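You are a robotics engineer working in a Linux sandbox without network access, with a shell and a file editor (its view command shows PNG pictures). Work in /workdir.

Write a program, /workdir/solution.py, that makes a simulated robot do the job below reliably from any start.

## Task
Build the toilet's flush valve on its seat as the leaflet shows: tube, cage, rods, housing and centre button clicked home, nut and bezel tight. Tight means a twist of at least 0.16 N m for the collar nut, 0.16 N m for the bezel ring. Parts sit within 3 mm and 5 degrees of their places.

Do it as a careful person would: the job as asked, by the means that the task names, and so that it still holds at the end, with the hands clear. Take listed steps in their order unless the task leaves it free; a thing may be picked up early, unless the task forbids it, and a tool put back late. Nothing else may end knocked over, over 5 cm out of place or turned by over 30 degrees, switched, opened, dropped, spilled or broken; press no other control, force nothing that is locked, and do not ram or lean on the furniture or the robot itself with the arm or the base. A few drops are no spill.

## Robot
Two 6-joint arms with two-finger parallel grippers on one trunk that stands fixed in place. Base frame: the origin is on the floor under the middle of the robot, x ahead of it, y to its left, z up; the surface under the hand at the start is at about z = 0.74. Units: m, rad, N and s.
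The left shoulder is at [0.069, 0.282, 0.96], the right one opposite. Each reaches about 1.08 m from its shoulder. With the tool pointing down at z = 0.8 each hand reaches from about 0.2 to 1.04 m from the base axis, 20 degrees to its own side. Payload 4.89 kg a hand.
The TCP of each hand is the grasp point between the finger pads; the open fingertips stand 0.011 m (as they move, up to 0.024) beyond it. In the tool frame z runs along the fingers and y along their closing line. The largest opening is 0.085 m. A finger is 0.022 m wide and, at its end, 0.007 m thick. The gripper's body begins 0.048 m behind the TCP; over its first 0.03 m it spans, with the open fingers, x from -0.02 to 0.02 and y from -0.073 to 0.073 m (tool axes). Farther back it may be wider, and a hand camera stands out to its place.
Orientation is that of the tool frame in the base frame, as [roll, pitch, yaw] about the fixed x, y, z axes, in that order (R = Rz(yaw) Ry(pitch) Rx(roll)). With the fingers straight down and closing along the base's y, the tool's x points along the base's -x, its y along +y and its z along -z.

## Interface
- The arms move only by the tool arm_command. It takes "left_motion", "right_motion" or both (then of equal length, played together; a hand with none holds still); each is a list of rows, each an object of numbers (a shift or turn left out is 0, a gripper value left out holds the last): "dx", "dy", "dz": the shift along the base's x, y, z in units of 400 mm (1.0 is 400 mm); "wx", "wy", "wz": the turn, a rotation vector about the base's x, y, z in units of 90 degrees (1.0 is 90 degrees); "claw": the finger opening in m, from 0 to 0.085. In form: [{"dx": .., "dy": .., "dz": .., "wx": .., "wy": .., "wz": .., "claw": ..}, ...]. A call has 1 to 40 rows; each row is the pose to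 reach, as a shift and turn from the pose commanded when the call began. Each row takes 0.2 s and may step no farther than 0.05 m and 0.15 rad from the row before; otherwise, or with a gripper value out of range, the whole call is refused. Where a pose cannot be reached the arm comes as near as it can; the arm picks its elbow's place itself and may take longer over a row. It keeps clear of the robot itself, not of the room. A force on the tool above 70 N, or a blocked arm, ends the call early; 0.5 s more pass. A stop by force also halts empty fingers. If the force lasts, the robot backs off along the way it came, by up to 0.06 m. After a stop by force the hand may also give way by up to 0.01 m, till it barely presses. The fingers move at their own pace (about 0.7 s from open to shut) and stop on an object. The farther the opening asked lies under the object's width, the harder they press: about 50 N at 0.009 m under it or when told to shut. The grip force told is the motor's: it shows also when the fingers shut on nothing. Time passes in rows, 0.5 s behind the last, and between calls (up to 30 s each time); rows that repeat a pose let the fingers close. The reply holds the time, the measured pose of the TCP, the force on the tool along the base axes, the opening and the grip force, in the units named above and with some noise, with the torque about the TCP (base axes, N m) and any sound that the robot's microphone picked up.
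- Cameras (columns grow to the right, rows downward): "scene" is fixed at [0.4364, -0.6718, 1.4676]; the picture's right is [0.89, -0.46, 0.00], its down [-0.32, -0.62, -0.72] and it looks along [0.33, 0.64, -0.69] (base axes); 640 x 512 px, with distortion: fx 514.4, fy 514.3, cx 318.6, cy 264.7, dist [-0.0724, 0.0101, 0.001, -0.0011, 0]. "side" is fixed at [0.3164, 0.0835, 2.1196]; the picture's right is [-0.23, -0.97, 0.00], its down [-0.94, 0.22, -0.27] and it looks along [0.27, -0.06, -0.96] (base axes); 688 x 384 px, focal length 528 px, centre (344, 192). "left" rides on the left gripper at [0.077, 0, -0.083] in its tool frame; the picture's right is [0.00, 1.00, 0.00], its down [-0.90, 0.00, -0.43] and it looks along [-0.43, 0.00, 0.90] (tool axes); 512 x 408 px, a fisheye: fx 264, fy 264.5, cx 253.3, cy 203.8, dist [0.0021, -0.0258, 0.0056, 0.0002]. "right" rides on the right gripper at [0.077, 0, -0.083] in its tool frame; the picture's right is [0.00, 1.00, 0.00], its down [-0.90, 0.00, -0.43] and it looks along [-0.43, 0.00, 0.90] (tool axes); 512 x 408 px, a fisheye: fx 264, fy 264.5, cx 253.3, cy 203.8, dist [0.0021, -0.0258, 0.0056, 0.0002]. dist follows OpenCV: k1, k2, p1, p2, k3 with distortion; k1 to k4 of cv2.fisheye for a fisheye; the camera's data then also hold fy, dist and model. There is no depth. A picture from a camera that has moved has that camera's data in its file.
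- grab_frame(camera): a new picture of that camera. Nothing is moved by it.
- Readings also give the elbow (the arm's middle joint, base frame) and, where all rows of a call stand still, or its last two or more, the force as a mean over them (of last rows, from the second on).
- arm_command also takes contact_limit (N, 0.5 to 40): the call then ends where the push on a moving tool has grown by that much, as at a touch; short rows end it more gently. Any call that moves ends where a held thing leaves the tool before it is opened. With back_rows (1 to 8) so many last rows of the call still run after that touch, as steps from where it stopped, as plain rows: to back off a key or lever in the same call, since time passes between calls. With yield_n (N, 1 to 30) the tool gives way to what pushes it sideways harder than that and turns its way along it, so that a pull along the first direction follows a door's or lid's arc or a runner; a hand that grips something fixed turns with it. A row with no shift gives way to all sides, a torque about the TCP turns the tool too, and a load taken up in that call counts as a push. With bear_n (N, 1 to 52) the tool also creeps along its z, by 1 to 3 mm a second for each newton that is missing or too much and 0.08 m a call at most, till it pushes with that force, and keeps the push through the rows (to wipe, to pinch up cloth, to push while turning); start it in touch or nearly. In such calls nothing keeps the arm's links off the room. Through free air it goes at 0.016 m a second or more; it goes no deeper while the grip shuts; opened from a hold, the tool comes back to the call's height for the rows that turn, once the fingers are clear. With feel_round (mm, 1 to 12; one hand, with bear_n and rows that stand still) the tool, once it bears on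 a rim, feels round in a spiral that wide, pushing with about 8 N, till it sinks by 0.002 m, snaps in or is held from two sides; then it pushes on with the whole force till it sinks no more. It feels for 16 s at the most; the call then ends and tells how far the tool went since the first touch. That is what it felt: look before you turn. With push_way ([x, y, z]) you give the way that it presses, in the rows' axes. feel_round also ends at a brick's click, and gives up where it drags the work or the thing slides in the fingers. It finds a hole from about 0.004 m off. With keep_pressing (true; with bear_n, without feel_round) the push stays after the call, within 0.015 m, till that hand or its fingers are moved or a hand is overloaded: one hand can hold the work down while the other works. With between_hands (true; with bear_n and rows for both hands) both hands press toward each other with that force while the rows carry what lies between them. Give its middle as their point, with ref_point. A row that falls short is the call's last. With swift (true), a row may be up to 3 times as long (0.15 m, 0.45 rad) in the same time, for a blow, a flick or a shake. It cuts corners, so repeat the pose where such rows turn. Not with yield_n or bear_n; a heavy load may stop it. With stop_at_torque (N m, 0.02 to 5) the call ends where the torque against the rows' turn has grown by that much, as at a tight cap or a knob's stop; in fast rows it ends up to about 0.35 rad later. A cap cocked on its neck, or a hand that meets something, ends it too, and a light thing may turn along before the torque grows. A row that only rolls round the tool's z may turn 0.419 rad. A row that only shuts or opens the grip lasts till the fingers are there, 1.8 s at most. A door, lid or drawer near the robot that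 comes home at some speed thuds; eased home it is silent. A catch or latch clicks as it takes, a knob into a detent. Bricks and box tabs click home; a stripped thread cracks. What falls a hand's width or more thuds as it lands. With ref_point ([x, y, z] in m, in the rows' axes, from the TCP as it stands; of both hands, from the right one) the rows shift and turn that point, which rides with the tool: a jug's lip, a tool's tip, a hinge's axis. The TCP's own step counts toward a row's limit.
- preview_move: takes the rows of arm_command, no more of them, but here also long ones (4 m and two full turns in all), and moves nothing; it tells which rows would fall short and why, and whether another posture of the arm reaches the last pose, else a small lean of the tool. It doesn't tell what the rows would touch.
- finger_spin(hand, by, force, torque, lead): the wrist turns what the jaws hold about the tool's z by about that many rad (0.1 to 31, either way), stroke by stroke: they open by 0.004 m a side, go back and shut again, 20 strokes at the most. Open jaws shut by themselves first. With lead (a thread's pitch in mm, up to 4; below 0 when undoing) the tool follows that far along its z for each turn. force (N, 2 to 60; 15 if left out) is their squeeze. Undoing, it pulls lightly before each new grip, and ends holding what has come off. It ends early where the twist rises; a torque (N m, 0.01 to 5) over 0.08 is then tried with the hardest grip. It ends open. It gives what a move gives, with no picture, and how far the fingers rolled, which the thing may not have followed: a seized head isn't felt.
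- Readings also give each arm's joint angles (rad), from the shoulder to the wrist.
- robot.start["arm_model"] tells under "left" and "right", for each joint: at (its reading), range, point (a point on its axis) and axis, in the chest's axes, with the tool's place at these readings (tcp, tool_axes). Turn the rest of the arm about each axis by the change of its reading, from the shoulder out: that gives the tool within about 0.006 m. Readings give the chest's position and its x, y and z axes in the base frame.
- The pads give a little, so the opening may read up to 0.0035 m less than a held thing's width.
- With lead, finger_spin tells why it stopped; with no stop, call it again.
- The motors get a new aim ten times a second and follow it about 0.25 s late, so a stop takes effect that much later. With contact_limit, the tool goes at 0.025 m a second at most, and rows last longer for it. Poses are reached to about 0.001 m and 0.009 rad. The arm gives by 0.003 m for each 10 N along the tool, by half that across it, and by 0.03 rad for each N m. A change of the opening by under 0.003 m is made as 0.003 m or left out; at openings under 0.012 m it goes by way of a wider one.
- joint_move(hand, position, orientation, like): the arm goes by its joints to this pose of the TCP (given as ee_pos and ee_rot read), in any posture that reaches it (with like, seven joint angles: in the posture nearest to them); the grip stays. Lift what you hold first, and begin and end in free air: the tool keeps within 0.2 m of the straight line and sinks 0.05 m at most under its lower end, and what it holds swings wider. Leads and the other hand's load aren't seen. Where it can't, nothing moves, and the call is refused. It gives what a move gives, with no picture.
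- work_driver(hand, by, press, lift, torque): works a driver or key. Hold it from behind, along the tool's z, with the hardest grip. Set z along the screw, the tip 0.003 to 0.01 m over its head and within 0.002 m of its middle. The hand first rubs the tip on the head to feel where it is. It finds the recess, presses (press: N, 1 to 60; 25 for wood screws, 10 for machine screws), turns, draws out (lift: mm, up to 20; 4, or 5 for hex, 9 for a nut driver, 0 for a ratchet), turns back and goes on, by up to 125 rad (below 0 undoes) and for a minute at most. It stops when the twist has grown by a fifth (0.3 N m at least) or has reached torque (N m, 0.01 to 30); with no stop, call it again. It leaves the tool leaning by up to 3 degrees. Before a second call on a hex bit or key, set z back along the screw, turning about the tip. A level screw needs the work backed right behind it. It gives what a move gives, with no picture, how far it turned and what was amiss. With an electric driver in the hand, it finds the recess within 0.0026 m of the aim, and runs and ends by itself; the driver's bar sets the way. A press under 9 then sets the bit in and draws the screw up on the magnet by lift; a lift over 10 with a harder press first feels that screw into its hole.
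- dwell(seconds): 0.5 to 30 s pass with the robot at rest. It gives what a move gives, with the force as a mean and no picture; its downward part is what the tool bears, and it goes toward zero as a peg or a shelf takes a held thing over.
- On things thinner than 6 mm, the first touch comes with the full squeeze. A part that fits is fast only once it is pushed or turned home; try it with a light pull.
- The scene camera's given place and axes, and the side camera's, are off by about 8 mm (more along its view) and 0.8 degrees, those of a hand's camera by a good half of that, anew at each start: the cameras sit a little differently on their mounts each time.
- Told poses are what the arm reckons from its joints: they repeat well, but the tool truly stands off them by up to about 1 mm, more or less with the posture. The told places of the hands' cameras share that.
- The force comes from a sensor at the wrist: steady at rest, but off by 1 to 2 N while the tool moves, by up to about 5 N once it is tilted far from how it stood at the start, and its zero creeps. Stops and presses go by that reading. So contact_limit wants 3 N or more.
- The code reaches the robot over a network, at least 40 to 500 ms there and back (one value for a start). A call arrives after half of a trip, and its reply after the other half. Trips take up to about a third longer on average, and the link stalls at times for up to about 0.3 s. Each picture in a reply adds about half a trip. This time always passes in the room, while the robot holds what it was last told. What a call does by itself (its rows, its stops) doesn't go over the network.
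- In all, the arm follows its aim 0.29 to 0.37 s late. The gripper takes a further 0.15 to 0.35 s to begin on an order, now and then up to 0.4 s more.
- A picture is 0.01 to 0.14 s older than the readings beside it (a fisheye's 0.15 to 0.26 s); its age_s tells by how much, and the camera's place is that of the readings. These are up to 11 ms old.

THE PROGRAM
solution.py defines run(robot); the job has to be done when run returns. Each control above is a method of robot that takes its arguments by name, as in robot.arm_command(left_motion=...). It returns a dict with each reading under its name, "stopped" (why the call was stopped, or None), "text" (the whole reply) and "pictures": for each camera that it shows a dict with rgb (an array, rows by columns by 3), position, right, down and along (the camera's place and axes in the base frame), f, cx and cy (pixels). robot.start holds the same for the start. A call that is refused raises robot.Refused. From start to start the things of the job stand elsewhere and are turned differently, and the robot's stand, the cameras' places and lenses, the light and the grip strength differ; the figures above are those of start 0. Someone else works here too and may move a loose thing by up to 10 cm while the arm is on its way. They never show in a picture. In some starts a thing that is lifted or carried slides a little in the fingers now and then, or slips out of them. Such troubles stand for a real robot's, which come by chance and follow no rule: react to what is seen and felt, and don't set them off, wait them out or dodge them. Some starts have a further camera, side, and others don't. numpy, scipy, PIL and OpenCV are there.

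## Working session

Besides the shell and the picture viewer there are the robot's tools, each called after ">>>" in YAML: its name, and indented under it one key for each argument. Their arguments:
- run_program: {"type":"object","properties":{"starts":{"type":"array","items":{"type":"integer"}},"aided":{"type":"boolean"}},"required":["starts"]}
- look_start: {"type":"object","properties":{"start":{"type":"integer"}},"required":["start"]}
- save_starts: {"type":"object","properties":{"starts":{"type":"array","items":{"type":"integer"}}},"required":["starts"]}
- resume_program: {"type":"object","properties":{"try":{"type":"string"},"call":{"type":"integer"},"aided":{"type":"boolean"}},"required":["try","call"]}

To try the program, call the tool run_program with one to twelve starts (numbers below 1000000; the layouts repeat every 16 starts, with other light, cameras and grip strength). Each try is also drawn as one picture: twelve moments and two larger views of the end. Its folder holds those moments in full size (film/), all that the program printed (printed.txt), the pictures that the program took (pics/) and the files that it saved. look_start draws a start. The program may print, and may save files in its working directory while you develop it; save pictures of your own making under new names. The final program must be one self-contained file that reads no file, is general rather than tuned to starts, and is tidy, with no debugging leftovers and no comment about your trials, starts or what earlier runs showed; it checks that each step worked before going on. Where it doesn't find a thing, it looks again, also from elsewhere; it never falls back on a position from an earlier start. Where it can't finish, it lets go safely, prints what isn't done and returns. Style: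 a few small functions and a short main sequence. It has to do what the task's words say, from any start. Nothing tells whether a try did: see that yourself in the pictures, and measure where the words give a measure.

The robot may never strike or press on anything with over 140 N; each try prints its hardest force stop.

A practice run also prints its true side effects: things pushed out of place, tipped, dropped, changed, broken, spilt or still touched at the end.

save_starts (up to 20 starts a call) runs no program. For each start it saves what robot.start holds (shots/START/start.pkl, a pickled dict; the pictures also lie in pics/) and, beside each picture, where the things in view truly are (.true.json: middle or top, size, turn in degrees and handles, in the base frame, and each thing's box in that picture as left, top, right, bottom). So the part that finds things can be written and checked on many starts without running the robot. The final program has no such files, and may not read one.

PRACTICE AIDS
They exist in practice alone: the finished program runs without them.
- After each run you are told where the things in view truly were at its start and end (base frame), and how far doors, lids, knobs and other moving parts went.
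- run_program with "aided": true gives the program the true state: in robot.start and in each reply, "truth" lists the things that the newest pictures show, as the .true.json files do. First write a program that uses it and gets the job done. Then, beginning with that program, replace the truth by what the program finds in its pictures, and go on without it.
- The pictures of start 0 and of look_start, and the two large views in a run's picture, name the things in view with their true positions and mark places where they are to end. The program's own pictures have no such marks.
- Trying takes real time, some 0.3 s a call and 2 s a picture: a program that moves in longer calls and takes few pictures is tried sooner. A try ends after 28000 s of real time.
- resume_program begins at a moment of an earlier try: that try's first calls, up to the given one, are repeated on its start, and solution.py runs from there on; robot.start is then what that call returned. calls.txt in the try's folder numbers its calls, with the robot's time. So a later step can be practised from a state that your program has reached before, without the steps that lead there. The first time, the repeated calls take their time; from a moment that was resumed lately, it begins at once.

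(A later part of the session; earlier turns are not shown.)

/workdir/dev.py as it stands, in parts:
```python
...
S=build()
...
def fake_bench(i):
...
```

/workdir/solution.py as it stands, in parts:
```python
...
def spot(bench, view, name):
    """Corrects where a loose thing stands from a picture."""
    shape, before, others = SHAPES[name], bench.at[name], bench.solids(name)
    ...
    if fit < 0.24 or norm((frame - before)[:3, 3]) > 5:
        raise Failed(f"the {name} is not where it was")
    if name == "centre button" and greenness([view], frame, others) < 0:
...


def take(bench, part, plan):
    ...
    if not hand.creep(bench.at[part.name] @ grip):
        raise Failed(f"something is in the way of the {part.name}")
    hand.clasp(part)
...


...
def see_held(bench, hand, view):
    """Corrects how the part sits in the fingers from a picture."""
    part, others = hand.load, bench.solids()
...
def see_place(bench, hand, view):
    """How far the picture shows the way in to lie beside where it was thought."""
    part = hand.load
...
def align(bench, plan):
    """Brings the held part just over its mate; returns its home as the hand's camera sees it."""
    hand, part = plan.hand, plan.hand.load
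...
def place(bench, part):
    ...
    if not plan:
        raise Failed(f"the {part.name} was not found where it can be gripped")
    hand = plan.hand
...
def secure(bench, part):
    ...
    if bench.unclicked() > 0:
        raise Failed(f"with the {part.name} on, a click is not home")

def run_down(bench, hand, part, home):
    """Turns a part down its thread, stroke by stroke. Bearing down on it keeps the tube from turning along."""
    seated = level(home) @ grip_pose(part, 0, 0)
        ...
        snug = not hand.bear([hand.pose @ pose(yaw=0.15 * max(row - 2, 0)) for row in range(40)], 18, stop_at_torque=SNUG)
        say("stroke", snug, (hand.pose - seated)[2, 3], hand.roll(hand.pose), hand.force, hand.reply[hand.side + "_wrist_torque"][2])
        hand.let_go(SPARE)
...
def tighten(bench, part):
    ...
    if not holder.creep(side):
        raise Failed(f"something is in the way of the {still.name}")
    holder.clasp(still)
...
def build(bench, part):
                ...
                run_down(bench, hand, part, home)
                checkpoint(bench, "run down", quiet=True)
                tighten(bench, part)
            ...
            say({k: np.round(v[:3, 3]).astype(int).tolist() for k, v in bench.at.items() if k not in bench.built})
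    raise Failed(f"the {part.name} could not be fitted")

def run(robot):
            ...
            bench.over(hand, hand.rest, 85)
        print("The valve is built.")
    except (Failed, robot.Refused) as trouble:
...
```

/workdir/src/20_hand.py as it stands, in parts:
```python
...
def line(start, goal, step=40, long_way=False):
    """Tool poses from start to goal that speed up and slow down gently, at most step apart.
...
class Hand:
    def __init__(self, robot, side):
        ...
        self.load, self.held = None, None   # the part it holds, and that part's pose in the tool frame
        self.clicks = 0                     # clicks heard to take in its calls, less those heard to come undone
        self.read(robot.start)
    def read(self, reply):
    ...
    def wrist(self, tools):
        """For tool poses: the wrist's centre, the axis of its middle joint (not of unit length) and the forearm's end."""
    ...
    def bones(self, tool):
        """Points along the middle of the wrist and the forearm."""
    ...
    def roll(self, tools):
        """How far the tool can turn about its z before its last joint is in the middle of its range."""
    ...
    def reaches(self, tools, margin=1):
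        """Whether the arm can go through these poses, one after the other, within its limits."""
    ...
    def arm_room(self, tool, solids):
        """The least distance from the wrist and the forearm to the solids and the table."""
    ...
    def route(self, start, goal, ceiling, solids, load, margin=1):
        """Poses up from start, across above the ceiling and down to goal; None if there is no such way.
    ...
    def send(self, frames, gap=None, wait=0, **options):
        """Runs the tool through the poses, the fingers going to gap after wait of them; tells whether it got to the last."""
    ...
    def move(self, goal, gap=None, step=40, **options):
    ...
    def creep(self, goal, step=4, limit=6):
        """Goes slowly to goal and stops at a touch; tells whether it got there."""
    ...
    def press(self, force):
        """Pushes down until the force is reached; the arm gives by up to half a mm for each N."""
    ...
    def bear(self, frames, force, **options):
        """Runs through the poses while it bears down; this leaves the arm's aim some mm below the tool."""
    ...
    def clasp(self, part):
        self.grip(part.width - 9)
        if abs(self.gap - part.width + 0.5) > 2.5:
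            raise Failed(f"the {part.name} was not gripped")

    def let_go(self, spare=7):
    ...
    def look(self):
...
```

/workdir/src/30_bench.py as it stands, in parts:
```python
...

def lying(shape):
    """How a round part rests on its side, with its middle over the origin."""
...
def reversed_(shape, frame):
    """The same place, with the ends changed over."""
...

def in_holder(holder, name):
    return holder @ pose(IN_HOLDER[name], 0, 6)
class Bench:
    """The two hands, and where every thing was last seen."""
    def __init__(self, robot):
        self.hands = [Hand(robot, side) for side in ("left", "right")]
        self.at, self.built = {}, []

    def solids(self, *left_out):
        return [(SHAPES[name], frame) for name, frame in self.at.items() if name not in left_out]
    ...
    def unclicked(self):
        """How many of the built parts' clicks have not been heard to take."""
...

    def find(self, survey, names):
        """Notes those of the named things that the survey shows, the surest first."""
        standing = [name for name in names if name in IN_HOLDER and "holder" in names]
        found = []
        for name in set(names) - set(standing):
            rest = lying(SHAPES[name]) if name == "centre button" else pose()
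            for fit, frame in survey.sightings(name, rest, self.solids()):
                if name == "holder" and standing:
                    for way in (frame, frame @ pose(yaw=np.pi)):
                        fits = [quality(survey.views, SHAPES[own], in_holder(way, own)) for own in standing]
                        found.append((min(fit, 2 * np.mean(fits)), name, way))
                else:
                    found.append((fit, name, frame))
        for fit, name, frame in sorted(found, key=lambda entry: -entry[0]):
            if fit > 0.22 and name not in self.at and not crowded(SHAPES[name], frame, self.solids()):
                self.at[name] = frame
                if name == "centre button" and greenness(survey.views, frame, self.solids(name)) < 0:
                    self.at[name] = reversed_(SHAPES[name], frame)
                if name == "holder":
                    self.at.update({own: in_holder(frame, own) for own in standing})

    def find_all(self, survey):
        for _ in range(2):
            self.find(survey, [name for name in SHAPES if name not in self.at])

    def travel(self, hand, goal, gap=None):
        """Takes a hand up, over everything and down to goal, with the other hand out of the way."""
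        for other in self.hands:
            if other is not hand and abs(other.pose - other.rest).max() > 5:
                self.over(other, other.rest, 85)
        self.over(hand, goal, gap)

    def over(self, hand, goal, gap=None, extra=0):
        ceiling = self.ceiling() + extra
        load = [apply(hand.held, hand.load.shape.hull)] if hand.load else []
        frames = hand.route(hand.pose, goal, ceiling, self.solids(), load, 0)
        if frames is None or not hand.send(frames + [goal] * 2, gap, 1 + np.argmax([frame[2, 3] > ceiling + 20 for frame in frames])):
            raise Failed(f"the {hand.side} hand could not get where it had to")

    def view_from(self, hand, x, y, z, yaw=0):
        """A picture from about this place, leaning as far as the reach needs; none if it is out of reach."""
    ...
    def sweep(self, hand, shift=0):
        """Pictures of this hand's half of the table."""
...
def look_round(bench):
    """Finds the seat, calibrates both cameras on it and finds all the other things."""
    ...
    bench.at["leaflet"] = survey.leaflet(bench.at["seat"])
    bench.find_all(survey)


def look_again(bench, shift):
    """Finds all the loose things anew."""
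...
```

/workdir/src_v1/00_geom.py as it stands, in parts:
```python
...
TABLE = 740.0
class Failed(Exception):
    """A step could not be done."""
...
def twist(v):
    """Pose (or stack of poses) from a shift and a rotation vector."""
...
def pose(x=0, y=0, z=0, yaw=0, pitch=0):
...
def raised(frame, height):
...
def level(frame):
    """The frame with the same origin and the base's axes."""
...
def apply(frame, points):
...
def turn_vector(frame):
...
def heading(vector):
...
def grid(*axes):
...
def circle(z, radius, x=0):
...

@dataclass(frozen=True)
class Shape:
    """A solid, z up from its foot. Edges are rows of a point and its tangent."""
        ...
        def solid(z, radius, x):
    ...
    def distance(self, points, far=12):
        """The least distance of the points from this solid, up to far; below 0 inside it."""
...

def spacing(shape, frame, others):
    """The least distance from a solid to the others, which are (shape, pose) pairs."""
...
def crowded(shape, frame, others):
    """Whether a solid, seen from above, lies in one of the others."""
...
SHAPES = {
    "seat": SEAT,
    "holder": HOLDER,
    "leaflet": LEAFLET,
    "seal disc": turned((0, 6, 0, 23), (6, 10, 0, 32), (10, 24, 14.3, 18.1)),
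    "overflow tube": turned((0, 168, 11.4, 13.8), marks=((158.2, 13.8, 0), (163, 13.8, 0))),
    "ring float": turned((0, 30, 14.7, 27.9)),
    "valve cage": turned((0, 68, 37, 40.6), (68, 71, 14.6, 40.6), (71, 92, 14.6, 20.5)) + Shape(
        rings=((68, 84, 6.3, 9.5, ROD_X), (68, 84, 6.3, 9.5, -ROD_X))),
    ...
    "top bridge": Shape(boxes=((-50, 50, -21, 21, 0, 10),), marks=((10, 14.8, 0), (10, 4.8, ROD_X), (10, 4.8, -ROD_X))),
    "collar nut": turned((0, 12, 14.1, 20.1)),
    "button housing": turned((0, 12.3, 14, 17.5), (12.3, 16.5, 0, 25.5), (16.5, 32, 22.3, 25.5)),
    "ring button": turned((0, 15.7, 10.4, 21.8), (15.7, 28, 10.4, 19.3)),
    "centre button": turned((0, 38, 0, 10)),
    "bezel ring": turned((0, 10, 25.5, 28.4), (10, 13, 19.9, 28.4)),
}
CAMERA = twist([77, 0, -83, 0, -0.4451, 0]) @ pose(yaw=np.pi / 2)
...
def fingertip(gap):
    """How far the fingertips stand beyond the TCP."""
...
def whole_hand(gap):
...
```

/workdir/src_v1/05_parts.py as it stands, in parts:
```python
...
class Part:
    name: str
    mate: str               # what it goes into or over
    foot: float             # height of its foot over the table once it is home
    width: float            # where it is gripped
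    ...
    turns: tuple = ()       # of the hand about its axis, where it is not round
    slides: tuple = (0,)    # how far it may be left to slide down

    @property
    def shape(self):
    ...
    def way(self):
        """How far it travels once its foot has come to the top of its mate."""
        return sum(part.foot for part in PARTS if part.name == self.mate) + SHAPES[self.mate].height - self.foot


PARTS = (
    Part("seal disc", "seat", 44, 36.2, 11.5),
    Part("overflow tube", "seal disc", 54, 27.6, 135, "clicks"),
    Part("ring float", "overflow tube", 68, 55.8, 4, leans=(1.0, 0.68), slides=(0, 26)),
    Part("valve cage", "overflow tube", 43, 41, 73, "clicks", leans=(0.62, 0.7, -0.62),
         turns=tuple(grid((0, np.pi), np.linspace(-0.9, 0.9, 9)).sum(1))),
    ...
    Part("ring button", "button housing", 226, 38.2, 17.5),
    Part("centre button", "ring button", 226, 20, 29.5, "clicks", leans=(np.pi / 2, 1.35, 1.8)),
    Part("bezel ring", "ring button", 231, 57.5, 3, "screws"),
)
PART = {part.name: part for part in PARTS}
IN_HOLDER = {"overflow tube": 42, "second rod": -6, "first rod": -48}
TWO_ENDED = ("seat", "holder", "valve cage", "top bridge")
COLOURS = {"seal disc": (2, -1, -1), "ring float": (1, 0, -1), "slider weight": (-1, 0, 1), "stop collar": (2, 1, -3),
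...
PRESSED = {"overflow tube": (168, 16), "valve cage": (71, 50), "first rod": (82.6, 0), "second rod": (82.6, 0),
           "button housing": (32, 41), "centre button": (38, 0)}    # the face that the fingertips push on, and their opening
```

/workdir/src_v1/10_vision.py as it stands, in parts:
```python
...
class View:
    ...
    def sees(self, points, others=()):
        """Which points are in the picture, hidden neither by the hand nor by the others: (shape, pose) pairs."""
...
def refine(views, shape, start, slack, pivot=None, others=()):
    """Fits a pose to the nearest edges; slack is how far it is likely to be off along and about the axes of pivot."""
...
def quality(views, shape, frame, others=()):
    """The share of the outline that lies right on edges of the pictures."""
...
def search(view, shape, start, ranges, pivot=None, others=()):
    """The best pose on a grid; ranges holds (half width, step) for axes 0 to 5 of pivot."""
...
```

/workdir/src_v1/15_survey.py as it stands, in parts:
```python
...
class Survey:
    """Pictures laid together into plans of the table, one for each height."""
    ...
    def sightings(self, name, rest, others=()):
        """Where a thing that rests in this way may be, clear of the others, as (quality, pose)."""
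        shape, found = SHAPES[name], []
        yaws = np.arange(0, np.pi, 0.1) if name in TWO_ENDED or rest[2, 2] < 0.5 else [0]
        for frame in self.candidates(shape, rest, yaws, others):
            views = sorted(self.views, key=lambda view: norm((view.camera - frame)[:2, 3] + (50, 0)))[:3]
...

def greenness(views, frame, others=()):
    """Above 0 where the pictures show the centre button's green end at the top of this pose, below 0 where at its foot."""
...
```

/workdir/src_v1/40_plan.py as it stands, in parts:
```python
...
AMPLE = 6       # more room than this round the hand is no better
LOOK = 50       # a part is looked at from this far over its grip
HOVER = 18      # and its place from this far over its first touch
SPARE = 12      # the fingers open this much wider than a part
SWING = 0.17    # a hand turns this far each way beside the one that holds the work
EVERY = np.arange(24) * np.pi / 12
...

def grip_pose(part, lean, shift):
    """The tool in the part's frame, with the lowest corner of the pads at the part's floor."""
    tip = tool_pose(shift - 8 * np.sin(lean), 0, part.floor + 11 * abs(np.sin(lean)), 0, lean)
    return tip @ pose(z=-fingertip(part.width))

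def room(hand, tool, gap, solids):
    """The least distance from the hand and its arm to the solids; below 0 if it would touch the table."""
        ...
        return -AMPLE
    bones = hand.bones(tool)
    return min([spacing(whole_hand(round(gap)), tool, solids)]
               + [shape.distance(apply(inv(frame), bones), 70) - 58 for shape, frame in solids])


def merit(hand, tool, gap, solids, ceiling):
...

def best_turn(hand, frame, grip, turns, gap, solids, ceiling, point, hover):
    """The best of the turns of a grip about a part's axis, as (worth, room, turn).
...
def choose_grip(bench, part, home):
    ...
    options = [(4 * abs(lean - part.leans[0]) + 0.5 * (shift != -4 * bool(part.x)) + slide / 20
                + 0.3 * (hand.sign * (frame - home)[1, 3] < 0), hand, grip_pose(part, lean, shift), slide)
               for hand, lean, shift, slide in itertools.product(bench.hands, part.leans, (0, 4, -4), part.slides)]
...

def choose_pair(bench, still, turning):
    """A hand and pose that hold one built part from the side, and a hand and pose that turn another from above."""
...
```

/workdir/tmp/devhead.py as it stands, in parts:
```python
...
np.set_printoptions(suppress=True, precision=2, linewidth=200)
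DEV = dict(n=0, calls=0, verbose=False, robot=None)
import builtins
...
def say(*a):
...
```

```bash
cd /workdir; python - <<'EOF'
s=open('src/05_parts.py').read()
s=s.replace('''    mate: str               # what it goes into or over
''','''    mate: str               # what it goes into or over; empty while it is only moved on the table
''')
s=s.replace('''        return sum(part.foot for part in PARTS if part.name == self.mate) + SHAPES[self.mate].height - self.foot
''','''        if not self.mate:
            return 0
        return sum(part.foot for part in PARTS if part.name == self.mate) + SHAPES[self.mate].height - self.foot
''')
s=s.replace(''', 29.5, "clicks", leans=(np.pi / 2, 1.35, 1.8)),''',''', 29.5, "clicks"),''')
s=s.replace('''"ring button", 231, 57.5''','''"ring button", 231.5, 57.5''')
s=s.replace('TWO_ENDED = (','SLIM = (*IN_HOLDER, "centre button")     # these can go straight home from lying on their side\nTWO_ENDED = (')
open('src/05_parts.py','w').write(s)

s=open('src/15_survey.py').read()
s=s.replace('''        yaws = np.arange(0, np.pi, 0.1) if name in TWO_ENDED or rest[2, 2] < 0.5 else [0]
''','''        yaws = np.arange(0, np.pi, 0.1) if name in TWO_ENDED else [0]
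        if abs(rest[2, 2]) < 0.5:
            yaws = np.arange(0, np.pi * min(len(shape.rings), 2), min(6 / shape.height, 0.1))
''')
a=s.index('def greenness(')
s=s[:a]+'''def top_mark(views, name, frame, others=()):
    """Above 0 where the tube's red band or the button's green end is seen at the top of this pose, below 0 where at its foot."""
    vote = 0
    for view, (sign, way) in itertools.product(views, ((1, frame), (-1, reversed_(SHAPES[name], frame)))):
        eye = (inv(way) @ view.camera)[:3, 3]
        if name == "centre button":
            facing, points, hue = (eye[2] - 38) / norm(eye - (0, 0, 38)), circle(38, 2.5)[:, :3], (-0.5, 1, -0.5)
        elif name == "overflow tube":
            band = pose(yaw=heading(eye))
            facing, points, hue = norm(eye[:2]) / norm(eye - (0, 0, 160)), apply(band, grid([13.8], (-2, 2), (160, 161))), (1, -0.5, -0.5)
        else:
            return 0
        if facing > 0.25 and view.sees(apply(way, points), others).all():
            colour = view.colour(apply(way, points))
            vote += sign * facing * (colour @ hue / (colour.mean() + 10) - 0.2 * facing)
    return vote
'''
open('src/15_survey.py','w').write(s)

s=open('src/30_bench.py').read()
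a=s.index('def lying('); b=s.index('def in_holder(')
blk=s[a:b]; s=s[:a]+s[b:]
g=open('src/00_geom.py').read()
g=g.replace('def spacing(',blk+'def spacing(')
open('src/00_geom.py','w').write(g)
s=s.replace('''        self.at, self.built = {}, []
''','''        self.at, self.built = {}, []
        self.places = []    # spots on the table between those where things stood at first
''')
a=s.index('    def find(self'); b=s.index('    def travel(')
s=s[:a]+'''    def find(self, survey, names):
        """Notes those of the named things that the survey shows resting as they came, the surest first."""
        standing = [name for name in names if name in IN_HOLDER]
        found = []
        for name in set(names) - set(standing) - set(self.at):
            rest = lying(SHAPES[name]) if name == "centre button" else pose()
            for fit, frame in survey.sightings(name, rest, self.solids()):
                if name == "holder" and standing:
                    for way in (frame, frame @ pose(yaw=np.pi)):
                        fits = [quality(survey.views, SHAPES[own], in_holder(way, own)) for own in standing]
                        found.append((min(fit, 2 * np.mean(fits)), name, way))
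                else:
                    found.append((fit, name, frame))
        for fit, name, frame in sorted(found, key=lambda entry: -entry[0]):
            if fit > SURE and name not in self.at and not crowded(SHAPES[name], frame, self.solids()):
                self.put(survey.views, name, frame)
                if name == "holder":
                    self.at.update({own: in_holder(frame, own) for own in standing})

    def find_stray(self, survey, name):
        """Notes where the survey shows a part that may have fallen over."""
        shape, others = SHAPES[name], self.solids()
        rests = [pose(), lying(shape), reversed_(shape, pose())][:1 + min(len(shape.rings), 2)]
        found = [sighting for rest in rests for sighting in survey.sightings(name, rest, others)]
        if name in IN_HOLDER and "holder" in self.at:
            frame = in_holder(self.at["holder"], name)
            found.append((1.5 * quality(survey.views, shape, frame, others), frame))
        say("stray", name, [(round(fit, 2), round(frame[2, 2]), np.round(frame[:2, 3])) for fit, frame in sorted(found, key=lambda entry: -entry[0])[:4]])
        fit, frame = max(found, key=lambda entry: entry[0], default=(0, None))
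        if fit > SURE:
            self.put(survey.views, name, frame)

    def put(self, views, name, frame):
        """Notes a thing's pose, with its marked end the way round that the pictures show."""
        self.at[name] = reversed_(SHAPES[name], frame) if top_mark(views, name, frame, self.solids(name)) < 0 else frame

    def free_places(self, name):
        """The spots with the most room for setting a part down."""
        taken = np.vstack([apply(frame, shape.hull)[:, :2] for shape, frame in self.solids(name)])
        places = np.array(self.places)
        worth = np.minimum(norm(places[:, None] - taken, axis=-1).min(1), 130) - abs(places[:, 0] - 620) / 10
        best = []
        for place in places[np.argsort(-worth)]:
            if all(norm(place - other) > 80 for other in best):
                best.append(place)
        return best[:4]

'''+s[b:]
s=s.replace('''    bench.find_all(survey)
''','''    for _ in range(2):
        bench.find(survey, SHAPES)
    spots = [frame[:2, 3] for name, frame in bench.at.items() if name != "leaflet"]
    bench.places = [(a + b) / 2 for a, b in itertools.combinations_with_replacement(spots, 2)]
''')
a=s.index('def look_again(')
s=s[:a]+'''def look_again(bench, stray, shift):
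    """Finds all the loose things anew; the stray one may lie any way up."""
    views = [view for hand in bench.hands for view in bench.sweep(hand, shift)]
    dump("sweep", bench, views)
    bench.at = {name: frame for name, frame in bench.at.items() if name in ("seat", "leaflet", *bench.built)}
    survey = Survey(views, bench.solids("seat", "leaflet"))
    for _ in range(2):
        bench.find(survey, set(SHAPES) - {stray, *bench.built})
    bench.find_stray(survey, stray)
'''
s=s.replace('def in_holder(','SURE = 0.22     # the least quality at which a thing counts as seen\n\n\ndef in_holder(')
open('src/30_bench.py','w').write(s)

s=open('src/20_hand.py').read()
s=s.replace('''        if abs(self.gap - part.width + 0.5) > 2.5:
''','''        if abs(self.gap - part.width + 0.5) > 2.5:
            self.grip(part.width + 6)
''')
s=s.replace('''        self.clicks = 0 ''','''        self.source = None                  # where that part was taken from
        self.clicks = 0 ''')
open('src/20_hand.py','w').write(s)

s=open('src/40_plan.py').read()
a=s.index('@dataclass'); b=s.index('def grip_pose(')
s=s[:a].rstrip('\n')+'''
SIDEWAYS = (np.pi / 2, 1.35, 1.8)                       # leans for a slim part that lies
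TIPPING = (0, 0.78, -0.78, 0.97, -0.6, 0.6, -0.97)      # and for one that is set down, perhaps turned by a quarter


@dataclass
class Plan:
    hand: Hand
    part: Part
    grip: np.ndarray    # the tool's pose in the part's frame
    goal: np.ndarray    # the part's pose where it goes
    slide: float        # how far over that it is let go


'''+s[b:]
s=s.replace('''    bones = hand.bones(tool)
    return min([spacing(whole_hand(round(gap)), tool, solids)]
               + [shape.distance(apply(inv(frame), bones), 70) - 58 for shape, frame in solids])
''','''    return min(spacing(whole_hand(round(gap)), tool, solids), hand.arm_room(tool, solids))
''')
a=s.index('def best_turn('); b=s.index('def choose_pair(')
s=s[:a]+'''def good_turns(hand, frame, grip, turns, gap, solids, ceiling, point, hover):
    """The turns of a grip about a part's axis that leave room for the hand, as (worth, turn), the best first.

    From hover above it, the camera should see the point.
    """
    good = []
    tools = [(frame @ pose(yaw=turn) @ grip, turn) for turn in turns]
    for cost, turn, tool in sorted(((awkward(hand, tool), turn, tool) for tool, turn in tools), key=lambda entry: entry[0]):
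        while good and max(good)[0] >= AMPLE - cost:
            yield good.pop(good.index(max(good)))
        clear = merit(hand, tool, gap, solids, ceiling)
        if clear > 0.5:
            sight = np.linspace(point, (raised(tool, hover) @ CAMERA)[:3, 3], 30)[5:]
            good.append((clear - cost - 4 + min([4] + [shape.distance(apply(inv(at), sight)) / 3 for shape, at in solids]), turn))
    yield from sorted(good, reverse=True)


def choose_grip(bench, part, frame, goal):
    """The hand and the grip with the most room, both where the part is and where it goes."""
    solids, ceiling = bench.solids(part.name), bench.ceiling()
    ends = reversed_(part.shape, pose()) if frame[2, 2] < -0.5 else pose()
    top = (frame @ ends @ pose(z=part.shape.height))[:3, 3]
    options = [(4 * abs(lean - part.leans[0]) + 0.5 * (shift != -4 * bool(part.x)) + slide / 20
                + 0.3 * (hand.sign * (frame - goal)[1, 3] < 0), hand, ends @ grip_pose(part, lean, shift), slide)
               for hand, lean, shift, slide in itertools.product(bench.hands, part.leans, (0, 4, -4), part.slides)]
    best, plan = -99, None
    for cost, hand, grip, slide in sorted(options, key=lambda option: option[0]):
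        if 2 * AMPLE - cost <= best:
            break
        picks = good_turns(hand, frame, grip, part.turns or EVERY, part.width + SPARE, solids, ceiling, top, LOOK)
        for worth, pick in itertools.islice(picks, 1):
            own = pose(yaw=pick) @ grip
            load = [apply(inv(own), part.shape.hull)]
            for more, turn in good_turns(hand, raised(goal, slide), own, (0, np.pi) if part.turns else EVERY, part.width + 6,
                                         solids, ceiling, raised(goal, part.way)[:3, 3], part.way + HOVER - slide):
                if worth + more - cost <= best:
                    break
                if hand.route(frame @ own, raised(goal, part.way + HOVER) @ pose(yaw=turn) @ own, ceiling, solids, load):
                    best, plan = worth + more - cost, Plan(hand, part, own, goal @ pose(yaw=turn), slide)
    return plan


def choose_move(bench, part, frame, detours=2):
    """The first move of a part's way home: straight there, or to a free spot where it is easier to grip."""
    upright, slim = round(frame[2, 2]), part.name in SLIM
    if upright == 1 or upright == 0 and slim:
        part = part if upright else replace(part, leans=SIDEWAYS)
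        plan = choose_grip(bench, part, frame, bench.home(part))
        if plan:
            return plan
    moved = replace(part, mate="", x=0, slides=(0,), leans=SIDEWAYS if slim and upright == 0 else TIPPING)
    if upright == -1:
        moved = replace(moved, width=2 * max(ring[3] for ring in part.shape.rings), floor=max(part.shape.height - 30, 2))
    rest = lying(part.shape) if upright == -1 or upright == 0 and slim else pose()
    for yaw, place in itertools.product((np.pi, np.pi / 2, -np.pi / 2)[:3 * bool(detours)], bench.free_places(part.name)):
        plan = choose_grip(bench, moved, frame, pose(*place, TABLE, yaw) @ rest)
        if plan and choose_move(bench, PART[part.name], plan.goal, detours - 1):
            return plan


'''+s[b:]
open('src/40_plan.py','w').write(s)
EOF
cat > src/50_job.py <<'EOF'


# ---------------------------------------------------------------- taking a part

def spot(bench, view, name):
    """Corrects where a loose thing stands from a picture."""
    shape, before, others = SHAPES[name], bench.at[name], bench.solids(name)
    turns = name in TWO_ENDED or abs(before[2, 2]) < 0.5
    pivot = level(before @ pose(z=shape.height / 2))
    frame = search(view, shape, before, {0: (10, 0.8), 1: (10, 0.8), 5: (0.09 * turns, 0.03)}, pivot, others)
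    frame = refine([view], shape, frame, (1.5, 1.5, 0.1, 0, 0, 0.03 * turns), pivot, others)
    fit = quality([view], shape, frame, others)
    note("spot", name, view, [(shape, frame)], others, fit=fit, moved=(frame - before)[:3, 3])
    if fit < SURE or norm((frame - before)[:3, 3]) > 7:
        raise Failed(f"the {name} is not where it was")
    if top_mark([view], name, frame, others) < 0:
        raise Failed(f"the {name} lies the other way round")
    bench.at[name] = frame


def take(bench, plan):
    """Grips the part and lifts it, away from anything that it might catch on."""
    hand, part = plan.hand, plan.part
    bench.travel(hand, raised(bench.at[part.name] @ plan.grip, LOOK), part.width + SPARE)
    spot(bench, hand.look(), part.name)
    if not hand.creep(bench.at[part.name] @ plan.grip):
        raise Failed(f"something is in the way of the {part.name}")
    hand.clasp(part)
    hand.load, hand.held, hand.source = part, inv(plan.grip), bench.at.pop(part.name)
    ways = [pose()] + [pose(6 * np.cos(turn), 6 * np.sin(turn)) for turn in EVERY[::3]]
    solids = [solid for solid in bench.solids("holder") if solid[0].boxes]
    aside = max(ways, key=lambda way: min([3] + [spacing(part.shape, way @ raised(hand.source, height), solids) for height in (8, 16, 24)]))
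    hand.send(line(hand.pose, aside @ raised(hand.pose, 2), 3) + line(aside @ raised(hand.pose, 2), aside @ raised(hand.pose, 25), 8))


def see_held(bench, hand, view):
    """Corrects how the part sits in the fingers from a picture."""
    part, others = hand.load, bench.solids()
    start, pivot = view.tool @ hand.held, view.tool @ pose(z=fingertip(part.width) - 10)
    slid = search(view, part.shape, start, {0: (8, 0.8), 2: (10, 1), 4: (0.24, 0.03)}, pivot, others)
    fits = [refine([view], part.shape, frame, (1, 0.7, 1, 0.004, 0.02, 0), pivot, others) for frame in (start, slid)]
    if part.name == "valve cage":
        fits = [refine([view], part.shape, frame, (0, 0, 0, 0, 0, 0.02), None, others) for frame in fits]
    stayed, moved = (quality([view], part.shape, frame, others) for frame in fits)
    new = inv(view.tool) @ fits[int(moved > 1.15 * stayed + 0.02)]
    note("held", part.name, view, [(part.shape, view.tool @ new)], others, fit=[stayed, moved], moved=(new - hand.held)[:3, 3], tilt=turn_vector(new @ inv(hand.held)))
    hand.held = new


# ---------------------------------------------------------------- putting it in place

SEATED = {"rests": 3.8, "clicks": 5.5, "screws": 9.3}   # how far over its home a part may be when it is first felt to stop


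def release(bench, hand, frame):
    bench.at[hand.load.name] = frame
    hand.let_go()
    hand.move(raised(hand.pose, 40), step=15)


def set_down(bench, hand, goal):
    """Puts the held part down away from the valve."""
    bench.travel(hand, raised(goal, 25) @ inv(hand.held))
    see_held(bench, hand, hand.look())
    hand.move(raised(goal, 20) @ inv(hand.held), step=6)
    hand.creep(raised(goal, -8) @ inv(hand.held), 3, 4)
    say("set down", (hand.pose @ hand.held - goal)[:3, 3])
    release(bench, hand, goal)


def see_place(bench, hand, view):
    """How far the picture shows the way in to lie beside where it was thought."""
    part = hand.load
    shape, frame = SHAPES[part.mate], bench.at[part.mate]
    others = bench.solids(part.mate) + [(part.shape, view.tool @ hand.held)]
    entry = level(raised(bench.home(part), part.way))
    new = refine([view], shape, frame, (1, 1, 0.1, 0.005, 0.005, 0.005 * (part.mate in TWO_ENDED)), entry, others)
    note("mate", part.mate, view, [(shape, new)], others, fit=quality([view], shape, new, others), moved=(new @ inv(frame) @ entry - entry)[:3, 3], tilt=turn_vector(new @ inv(frame)))
    return (new @ inv(frame) @ entry - entry)[:2, 3]


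def align(bench, plan):
    """Brings the held part just over its mate; returns its home as the hand's camera sees it."""
    hand, part, shifts = plan.hand, plan.part, []
    bench.travel(hand, raised(plan.goal, part.way + HOVER) @ inv(hand.held))
    for height in (5, 2):
        view = hand.look()
        see_held(bench, hand, view)
        shifts.append(see_place(bench, hand, view))
        home = pose(*np.mean(shifts, axis=0)) @ plan.goal
        hand.move(raised(home, part.way + height) @ inv(hand.held), step=6)
    return home


def lower(plan, home):
    """Lowers the held part onto its mate, feeling round where it catches; tells whether it went down."""
    hand = plan.hand
    for attempt in range(4):
        if attempt:
            hand.bear([hand.pose] * 5, 12, feel_round=3)
            brief(hand)
            home = pose(*(hand.pose @ hand.held - home)[:2, 3]) @ home
        hand.creep(raised(home, plan.slide or -6) @ inv(hand.held), step=3)
        say("down", (hand.pose @ hand.held - home)[:3, 3], hand.force)
        if (hand.pose @ hand.held - home)[2, 3] < plan.slide + SEATED[plan.part.joint]:
            return True
    return False


def fit(bench, plan):
    """Puts the held part home and lets it go there."""
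    hand, part = plan.hand, plan.part
    if not any(lower(plan, align(bench, plan)) for _ in range(2)):
        raise Failed(f"the {part.name} does not go down")
    for force in (22, 30) * (part.joint == "clicks"):
        if bench.unclicked() >= 0:
            hand.press(force)
            say("press", force, (hand.pose @ hand.held - plan.goal)[:3, 3], hand.force, bench.unclicked())
    bench.built.append(part.name)
    release(bench, hand, bench.home(part))
    check(bench, hand, part)


# ---------------------------------------------------------------- making it fast

SNUG, TIGHT = 0.12, 0.24    # N m
PAIRS = {"collar nut": (PART["collar nut"], replace(PART["overflow tube"], floor=156), -1),     # held, turned, and which way
         "bezel ring": (replace(PART["button housing"], floor=-2), PART["bezel ring"], 1)}


def press_top(bench, part, force):
    """Pushes on a built part with the fingertips."""
    height, gap = PRESSED[part.name]
    home = bench.home(part)
    plan = choose_grip(bench, replace(part, mate="", floor=height, width=gap), home, home)
    if plan:
        hand, tool = plan.hand, home @ plan.grip
        bench.travel(hand, raised(tool, 15), gap)
        hand.creep(raised(tool, -5), 3)
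        if force > 40:
            hand.bear([hand.pose] * 8, force)
        else:
            hand.press(force)
        say("top", part.name, force, (hand.pose - tool)[:3, 3], hand.force, bench.unclicked())
        hand.send([raised(hand.pose, 45)] * 3)


def secure(bench, part):
    """Presses the built parts, the likeliest first and ever harder, until every click has been heard."""
    clicking = [other for other in PARTS if other.name in bench.built and other.name in PRESSED]
    topmost = [other for other in clicking if not other.x and not other.turns][-1:]
    presses = itertools.product([other for other in clicking if other.x or other.turns][::-1] + topmost, (28, 40, 52))
    for other, force in sorted(presses, key=lambda press: (press[0] is not part, press[1], not press[0].x or press[0].name != part.mate)):
        if bench.unclicked() > 0:
            press_top(bench, other, force)
    if bench.unclicked() > 0:
        raise Failed(f"with the {part.name} on, a click is not home")


def run_down(bench, part):
    """Turns a part down its thread, stroke by stroke. Bearing down on it keeps the tube from turning along."""
    home, turned_by = bench.home(part), 0
    hand = max(bench.hands, key=lambda hand: (hand.pose[2, 3] > hand.rest[2, 3] - 5) * -1)
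    for stroke in range(8):
        tool = raised(home, max(7 - turned_by / np.pi, 1.5)) @ grip_pose(part, 0, 0)
        tool = tool @ pose(yaw=hand.roll(tool) - 2.8)
        if stroke:
            hand.send([raised(hand.pose, 22) @ pose(yaw=angle) for angle in np.linspace(0, hand.roll(hand.pose) - 2.8, 18)]
                      + [raised(tool, 22)] * 2)
        else:
            bench.travel(hand, raised(tool, 15), part.width + SPARE)
        hand.move(tool, step=8)
        hand.clasp(part)
        snug = not hand.bear([hand.pose @ pose(yaw=0.15 * max(row - 2, 0)) for row in range(40)], 18, stop_at_torque=SNUG)
        turned_by += 2.8 - hand.roll(hand.pose)
        say("stroke", snug, turned_by, (hand.pose - tool)[:3, 3], hand.force, hand.reply[hand.side + "_wrist_torque"][2])
        hand.let_go(SPARE)
        if turned_by > (16 if snug else 21):
            break
    hand.send([raised(hand.pose, 40)] * 3)


def wind(turner, part, top, way):
    """Turns a part in short strokes until two in a row are stopped by the twist."""
    start, stops = top @ pose(yaw=-way * SWING), 0
    for _ in range(30):
        if not turner.creep(start):
            raise Failed(f"something is in the way of the {part.name}")
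        turner.clasp(part)
        turner.send([turner.pose @ pose(yaw=way * angle) for angle in np.linspace(0, 2 * SWING, 12)], stop_at_torque=TIGHT)
        stops = (stops + 1) * ("torque grew" in str(turner.reply["stopped"]))
        say("turn", stops, turn_vector(inv(start) @ turner.pose)[2], (turner.pose - top)[:3, 3], turner.force, turner.reply[turner.side + "_wrist_torque"][2])
        turner.let_go(6)
        if stops == 2:
            return
    raise Failed("the thread does not come tight")


def tighten(bench, part):
    """One hand holds the work from the side while the other turns from above."""
    still, turning, way = PAIRS[part.name]
    holder, side, turner, top = choose_pair(bench, still, turning)
    bench.travel(holder, side @ pose(z=-LOOK), still.width + SPARE)
    try:
        if not holder.creep(side):
            raise Failed(f"something is in the way of the {still.name}")
        holder.clasp(still)
        say("holder", (holder.pose - side)[:3, 3], holder.force, holder.gap)
        bench.over(turner, raised(top, 30) @ pose(yaw=-way * SWING), turning.width + 6, 80)
        wind(turner, turning, top, way)
    finally:
        bench.over(turner, turner.rest, 85, 80)
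        holder.grip(still.width + SPARE)
        holder.move(side @ pose(z=-LOOK), step=15)


def check(bench, hand, part):
    view, others = hand.look(), bench.solids(part.name)
    home = bench.home(part)
    frame = search(view, part.shape, raised(home, 3), {2: (5, 0.5)}, None, others)
    frame = refine([view], part.shape, frame, (0.5, 0.5, 1, 0, 0, 0), None, others)
    note("check", part.name, view, [(part.shape, frame)], others, fit=quality([view], part.shape, frame, others), moved=(frame - home)[:3, 3])


# ---------------------------------------------------------------- the job

def put_back(bench):
    for hand in bench.hands:
        if hand.load:
            set_down(bench, hand, hand.source)


def carry(bench, part):
    """Makes one move of a part's way home."""
    plan = part.name in bench.at and choose_move(bench, part, bench.at[part.name])
    if not plan:
        raise Failed(f"the {part.name} was not found where it can be gripped")
    say(part.name, plan.hand.side, "lean", np.arccos(-plan.grip[2, 2]), "slide", plan.slide, "to", plan.part.mate or plan.goal[:3, 2:].T)
    take(bench, plan)
    try:
        if plan.part.mate:
            fit(bench, plan)
        else:
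            set_down(bench, plan.hand, plan.goal)
    finally:
        put_back(bench)
    if plan.part.mate and part.joint == "screws":
        run_down(bench, part)


def build(bench, part):
    """Brings one part home and makes it fast, starting afresh where something goes wrong."""
    for attempt in range(10):
        try:
            if part.name not in bench.built:
                carry(bench, part)
            if part.name in bench.built:
                if part.joint == "screws":
                    checkpoint(bench, "run down", quiet=True)
                    tighten(bench, part)
                return secure(bench, part)
        except Failed as trouble:
            print(f"{trouble}; trying again")
            DEV["fails"] += 1
            if DEV["fails"] > 6: raise
            if part.name not in bench.built:
                checkpoint(bench, "trouble", quiet=True)
                look_again(bench, part.name, 25 * (attempt % 3) * (-1) ** attempt)
                say({k: np.round(v[:3, 3]).astype(int).tolist() for k, v in bench.at.items() if k not in bench.built})
                checkpoint(bench, "looked again", quiet=True)
    raise Failed(f"the {part.name} could not be fitted")


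def run(robot):
    robot = Spy(robot)
    bench, done = Bench(robot), 0
    try:
        look_round(bench)
        say("missing", [name for name in SHAPES if name not in bench.at])
        for part in PARTS:
            checkpoint(bench, "before " + part.name, quiet=True)
            build(bench, part)
            done += 1
        print("The valve is built.")
    except (Failed, robot.Refused) as trouble:
        print(f"Stopped: {trouble}. Not done: {', '.join(part.name for part in PARTS[done:])}.")
    for hand in bench.hands:
        bench.over(hand, hand.rest, 85)
EOF
python - <<'EOF'
s=open('/workdir/tmp/devhead.py').read()
s=s.replace("DEV = dict(n=0,","DEV = dict(fails=0, n=0,")
s+='''def dump(tag, bench, views):
    pickle.dump(dict(at=bench.at, built=bench.built, mounts={h.side: h.mount for h in bench.hands}, views=[(v.hand.side, v.lens) for v in views]), open(f'{tag}_{DEV["calls"]}.pkl', 'wb'))
'''
open('/workdir/tmp/devhead.py','w').write(s)
EOF
cat > tmp/plan.py <<'EOF'
import sys; sys.path.insert(0,'/workdir')
from dev import *
import itertools
S.say=lambda *a:None
for i in map(int,sys.argv[1:]):
    b=fake_bench(i); b.at=pickle.load(open(f'tmp/at{i}.pkl','rb')); out=[]; t0=time.time()
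    spots=[f[:2,3] for n,f in b.at.items() if n!='leaflet']; b.places=[(a+c)/2 for a,c in itertools.combinations_with_replacement(spots,2)]
    for p in S.PARTS:
        for k in range(3):
            pl=S.choose_move(b,p,b.at[p.name]) if p.name in b.at else None
            if pl is None: out.append(p.name+' NONE'); break
            t=b.at[p.name]@pl.grip; u=S.raised(pl.goal,pl.slide)@pl.grip
            lean=np.arccos(-pl.grip[2,2])*np.sign(pl.grip[2,0]); so=b.solids(p.name)
            r=S.room(pl.hand,t,p.width+S.SPARE,so),S.room(pl.hand,u,p.width+6,so)
            if not pl.part.mate: out.append(f'{p.name} MOVED {pl.hand.side} {lean:.1f} {pl.goal[:2,3].round()}'); b.at[p.name]=pl.goal; continue
            if r[0]<5 or abs(lean-pl.part.leans[0])>.01 or pl.slide: out.append('%s %s l%.1f %.0f/%.0f s%d'%(p.name.split()[1],pl.hand.side[0],lean,*r,pl.slide))
            break
        b.at[p.name]=b.home(p)
    print(i,'; '.join(out),round(time.time()-t0),flush=True)
EOF
./build.sh tmp/none.py; (python tmp/plan.py 0 1 2 3 4 5 6 7 > tmp/o1 2>&1 & python tmp/plan.py 8 9 10 11 12 13 14 15 > tmp/o2 2>&1; wait); cat tmp/o1 tmp/o2
```

```text
/workdir/tmp/plan.py:13: RuntimeWarning: invalid value encountered in arccos
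  lean=np.arccos(-pl.grip[2,2])*np.sign(pl.grip[2,0]); so=b.solids(p.name)
0 weight r l-0.2 9/7 s0; collar l l-0.2 12/7 s0; button r l1.3 12/2 s0 3
1 collar l l-0.2 12/7 s0; bridge r l-0.4 2/10 s0 3
2 collar l l-0.2 12/7 s0; centre button NONE 5
3 collar l l-0.2 12/7 s0; button r l1.3 12/2 s0 2
4 collar l l-0.2 12/7 s0 2
5 collar l l-0.2 12/7 s0; button r l1.6 2/2 s0 2
6 collar l l-0.2 12/7 s0; button r l1.3 12/2 s0 2
7 collar l l-0.2 12/7 s0; centre button MOVED right 1.6 [645. 364.]; button l l1.3 12/2 s0 2
/workdir/tmp/plan.py:13: RuntimeWarning: invalid value encountered in arccos
  lean=np.arccos(-pl.grip[2,2])*np.sign(pl.grip[2,0]); so=b.solids(p.name)
8 collar l l-0.2 12/7 s0 2
9 collar l l-0.2 12/7 s0; button r l1.3 8/2 s0 2
10 collar l l-0.2 12/7 s0 2
11 collar l l-0.2 12/7 s0 2
12 collar l l-0.2 12/7 s0 2
13 collar l l-0.2 12/7 s0; nut r l0.2 7/7 s0 2
14 valve cage NONE; collar l l-0.2 12/7 s0; button r l1.3 12/2 s0; ring l l0.2 9/7 s0 3
15 collar l l-0.2 12/7 s0 3
```

```bash
cd /workdir; python - <<'EOF'
s=open('src/50_job.py').read()
s=s.replace("def run_down(bench, part):","def run_down(bench, hand, part):").replace("        run_down(bench, part)\n","        run_down(bench, plan.hand, part)\n")
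s=s.replace("    hand = max(bench.hands, key=lambda hand: (hand.pose[2, 3] > hand.rest[2, 3] - 5) * -1)\n","")
open('src/50_job.py','w').write(s)
EOF
cat > tmp/r2.py <<'EOF'
import sys; sys.path.insert(0,'/workdir')
from dev import *
import itertools
np.set_printoptions(suppress=True,precision=2,linewidth=200)
b=fake_bench(2); b.at=pickle.load(open(f'tmp/at2.pkl','rb'))
for k,v in b.at.items(): print(k,v[:3,3],v[:3,2])
for p in S.PARTS[:13]: b.at[p.name]=b.home(p)
p=S.PART['centre button']; f=b.at[p.name]; so=b.solids(p.name)
for h in b.hands:
  for lean in (1.57,1.35,1.8,1.0,2.1,-1.57,-1.35,-1.8):
    for turn in (0,np.pi):
        t=f@S.pose(yaw=turn)@S.grip_pose(p,lean,0)
        if t[2,2]<0: print(h.side,lean,turn,h.reaches([t]),S.room(h,t,32,so),h.roll(t),np.linalg.norm(h.wrist(t)[2]-h.base),[(n,round(S.spacing(S.whole_hand(32),t,[(S.SHAPES[n],b.at[n])]))) for n in b.at if n!=p.name and S.spacing(S.whole_hand(32),t,[(S.SHAPES[n],b.at[n])])<3])
EOF
python tmp/r2.py
```

```text
seat [619.84   0.03 740.04] [0. 0. 1.]
leaflet [ 870.82 -133.15  740.  ] [ 0.49 -0.05  0.87]
top bridge [ 481.19 -163.33  740.  ] [0. 0. 1.]
small float [748.47 289.13 740.  ] [0. 0. 1.]
seal disc [527.27 155.97 740.  ] [0. 0. 1.]
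ring float [504.46  46.67 740.  ] [0. 0. 1.]
slider weight [460.85 293.43 740.  ] [0. 0. 1.]
collar nut [ 692.26 -191.67  740.  ] [0. 0. 1.]
button housing [ 746.1  -341.56  740.  ] [0. 0. 1.]
bezel ring [736.53  90.79 740.  ] [0. 0. 1.]
holder [624.75 273.62 740.  ] [0. 0. 1.]
overflow tube [628.97 315.41 746.  ] [0. 0. 1.]
first rod [619.93 225.87 746.  ] [0. 0. 1.]
second rod [624.15 267.65 746.  ] [0. 0. 1.]
stop collar [531.09 280.76 740.  ] [0. 0. 1.]
centre button [734.85 -38.48 750.  ] [-0.63  0.77  0.  ]
valve cage [529.27 405.52 740.  ] [0. 0. 1.]
ring button [ 586.17 -221.    740.  ] [0. 0. 1.]
left 1.57 3.141592653589793 True -40.775573153539575 -0.47646927313695564 667.2966471746781 [('seat', -3), ('valve cage', 2)]
left 1.35 3.141592653589793 True -6 -0.5032649268085772 611.9936255639565 [('seat', -3), ('top bridge', 2), ('ring float', -7), ('button housing', -18), ('overflow tube', -4), ('valve cage', -16), ('ring button', -14)]
left 1.8 3.141592653589793 True -6 -0.4322886822820809 729.5447693904752 [('seat', 0)]
left 1.0 3.141592653589793 True -6 -0.5028901705472071 542.5561648819636 [('seat', -8), ('top bridge', -10), ('small float', -12), ('seal disc', -11), ('ring float', -20), ('overflow tube', -16), ('first rod', -3), ('stop collar', -8), ('valve cage', -18)]
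left 2.1 3.141592653589793 False -6 -0.3558071688311774 812.1310770409304 []
left -1.57 0 True -40.77557315353957 2.6651233804528376 667.2966471746781 [('seat', -3), ('valve cage', 2)]
left -1.35 0 True -6 2.638327726781216 611.9936255639565 [('seat', -3), ('top bridge', 2), ('ring float', -7), ('button housing', -18), ('overflow tube', -4), ('valve cage', -16), ('ring button', -14)]
left -1.8 0 True -6 2.7093039713077123 729.5447693904752 [('seat', 0)]
right 1.57 3.141592653589793 True -32.06252427570774 -1.2792078573390258 659.5557224756218 [('seat', -3), ('valve cage', 2)]
right 1.35 3.141592653589793 True -6 -1.34806564482304 654.2499243755572 [('seat', -3), ('top bridge', 2), ('ring float', -7), ('button housing', -18), ('overflow tube', -4), ('valve cage', -16), ('ring button', -14)]
right 1.8 3.141592653589793 True -6 -1.194555788428529 669.667593899578 [('seat', 0)]
right 1.0 3.141592653589793 True -6 -1.4434021011337985 654.3534709512018 [('seat', -8), ('top bridge', -10), ('small float', -12), ('seal disc', -11), ('ring float', -20), ('overflow tube', -16), ('first rod', -3), ('stop collar', -8), ('valve cage', -18)]
right 2.1 3.141592653589793 True -6 -1.0541274677514165 689.9401058785198 []
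right -1.57 0 True -32.06252427570776 1.8623847962507676 659.5557224756218 [('seat', -3), ('valve cage', 2)]
right -1.35 0 True -6 1.7935270087667534 654.2499243755572 [('seat', -3), ('top bridge', 2), ('ring float', -7), ('button housing', -18), ('overflow tube', -4), ('valve cage', -16), ('ring button', -14)]
right -1.8 0 True -6 1.9470368651612642 669.667593899578 [('seat', 0)]
```

```bash
cd /workdir; python - <<'EOF'
s=open('src/05_parts.py').read()
s=s.replace('''    slides: tuple = (0,)    # how far it may be left to slide down
''','''    slides: tuple = (0,)    # how far it may be left to slide down
    base: tuple = (0,) * 6  # shift and turn of the frame in which the grip is laid out
''')
open('src/05_parts.py','w').write(s)
s=open('src/40_plan.py').read()
s=s.replace("    return tip @ pose(z=-fingertip(part.width))","    return twist(part.base) @ tip @ pose(z=-fingertip(part.width))")
s=s.replace('''    ends = reversed_(part.shape, pose()) if frame[2, 2] < -0.5 else pose()
    top = (frame @ ends @ pose(z=part.shape.height))[:3, 3]
''','''    top = (frame @ pose(z=part.shape.height * (frame[2, 2] > -0.5)))[:3, 3]
''').replace("hand, ends @ grip_pose(part, lean, shift), slide)","hand, grip_pose(part, lean, shift), slide)")
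a=s.index('def choose_move('); b=s.index('def choose_pair(')
s=s[:a]+'''def table_moves(part, upright):
    """Ways to grip a part that stands (1), lies (0) or is upside down (-1), each with how it may then be set down."""
    height, radius = part.shape.height, max([0] + [ring[3] for ring in part.shape.rings])
    part = replace(part, mate="", x=0, slides=(0,), leans=TIPPING)
    if upright == 1:
        return [(part, pose())]
    if upright == -1:
        return [(replace(part, width=2 * radius, floor=max(height - 30, 2), base=(0, 0, height, np.pi, 0, 0)), lying(part.shape))]
    across = [replace(part, floor=floor, leans=SIDEWAYS) for floor in (part.floor, height / 2 - 11, -3)]
    endwise = replace(part, width=height, floor=-min(radius - 4, 16), leans=(0,), base=(0, 0, height / 2, np.pi / 2, 0, 0))
    rolled = across[:1 if part.floor > 10 and part.name not in SLIM else 3] + [endwise] * (height < 70)
    return [(part, pose())] * (part.name not in SLIM) + [(own, lying(part.shape)) for own in rolled]


def choose_move(bench, part, frame, detours=2):
    """The first move of a part's way home: straight there, or to a free spot where it is easier to grip."""
    upright = round(frame[2, 2])
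    if upright == 1 or upright == 0 and part.name in SLIM:
        plan = choose_grip(bench, part if upright else replace(part, leans=SIDEWAYS), frame, bench.home(part))
        if plan:
            return plan
    for moved, rest in table_moves(part, upright) if detours else ():
        if choose_grip(bench, moved, frame, frame):
            for yaw, place in itertools.product((np.pi, np.pi / 2, -np.pi / 2), bench.free_places(part.name)):
                plan = choose_grip(bench, moved, frame, pose(*place, TABLE, yaw) @ rest)
                if plan and choose_move(bench, part, plan.goal, detours - 1):
                    return plan


'''+s[b:]
s=s.replace("SIDEWAYS = (np.pi / 2, 1.35, 1.8)                       #","SIDEWAYS = (np.pi / 2, 1.35, 1.8, 1.1, 2.05)           #")
open('src/40_plan.py','w').write(s)
EOF
cat > tmp/mc.py <<'EOF'
import sys; sys.path.insert(0,'/workdir')
from dev import *
import itertools
S.say=lambda *a:None
rng=np.random.default_rng(int(sys.argv[1])); N=int(sys.argv[2])
stats={}
for n in range(N):
    i=rng.choice([0,1,2,3,4,5,6,7,8,9,10,11,12,13]); b=fake_bench(i); b.at=pickle.load(open(f'tmp/at{i}.pkl','rb'))
    spots=[f[:2,3] for _,f in b.at.items() if _!='leaflet']; b.places=[(a+c)/2 for a,c in itertools.combinations_with_replacement(spots,2)]
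    k=n%15; p=S.PARTS[k]
    for q in S.PARTS[:k]: b.at[q.name]=b.home(q)
    xy=b.at[p.name][:2,3].copy(); sh=p.shape
    opts=[1] if not sh.rings else [1,0] if len(sh.rings)==1 and p.name!='centre button' else [1,0,-1]
    if p.name in S.IN_HOLDER: opts=[0]
    if p.name=='seal disc': opts=[1]
    if p.name in('collar nut','bezel ring'): opts=[o for o in opts if o]
    if p.name=='valve cage': opts=[1]
    u=rng.choice(opts); rest={1:S.pose(),0:sh.rings and S.lying(sh),-1:S.reversed_(sh,S.pose())}[u]
    while True:
        f=S.pose(*(xy+rng.normal(0,60,2)),740,rng.uniform(0,6.28))@rest
        so=[(s.filled,a) for s,a in b.solids(p.name)]+[(S.Shape(boxes=((-85,85,-62,62,0,34),)),b.at['seat'])]
        if min(s.distance(S.apply(S.inv(a)@f,sh.hull)) for s,a in so)>0.5: break
    b.at[p.name]=f; t=time.time(); steps=[]
    for _ in range(4):
        pl=S.choose_move(b,p,b.at[p.name])
        if pl is None: steps.append('NONE'); break
        steps.append('home' if pl.part.mate else '%d%s'%(round(pl.goal[2,2]),'e' if pl.part.base[3] and pl.part.base[3]<2 else ''))
        if pl.part.mate: break
        b.at[p.name]=pl.goal
    stats.setdefault((p.name,int(u)),[]).append('>'.join(steps))
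    if steps[-1]!='home' or time.time()-t>15:
        near=min((s.distance(S.apply(S.inv(a)@f,sh.hull),60),nm) for nm,(s,a) in zip([x for x in b.at if x!=p.name]+['plate'],so))
        print(i,p.name,u,steps,(f[:2,3]-b.at['seat'][:2,3]).round(),'near',round(near[0]),near[1],round(time.time()-t),flush=True)
from collections import Counter
for k,v in stats.items(): print(k,dict(Counter(v)))
EOF
python tmp/plan.py 2 2>/dev/null; (timeout 550 python tmp/mc.py 1 150 > tmp/o1 2>&1 & timeout 550 python tmp/mc.py 2 150 > tmp/o2 2>&1; wait); cat tmp/o1; grep -v "^(" tmp/o2
```

```text
2 collar l l-0.2 12/7 s0; centre button MOVED right 2.0 [ 633. -252.] 4
0 second rod 0 ['NONE'] [149. 308.] near 3 holder 1
7 second rod 0 ['NONE'] [-48. 288.] near 8 small float 200
7 first rod 0 ['NONE'] [ 18. 145.] near 12 holder 1
13 first rod 0 ['NONE'] [ 49. 358.] near 23 holder 435
```

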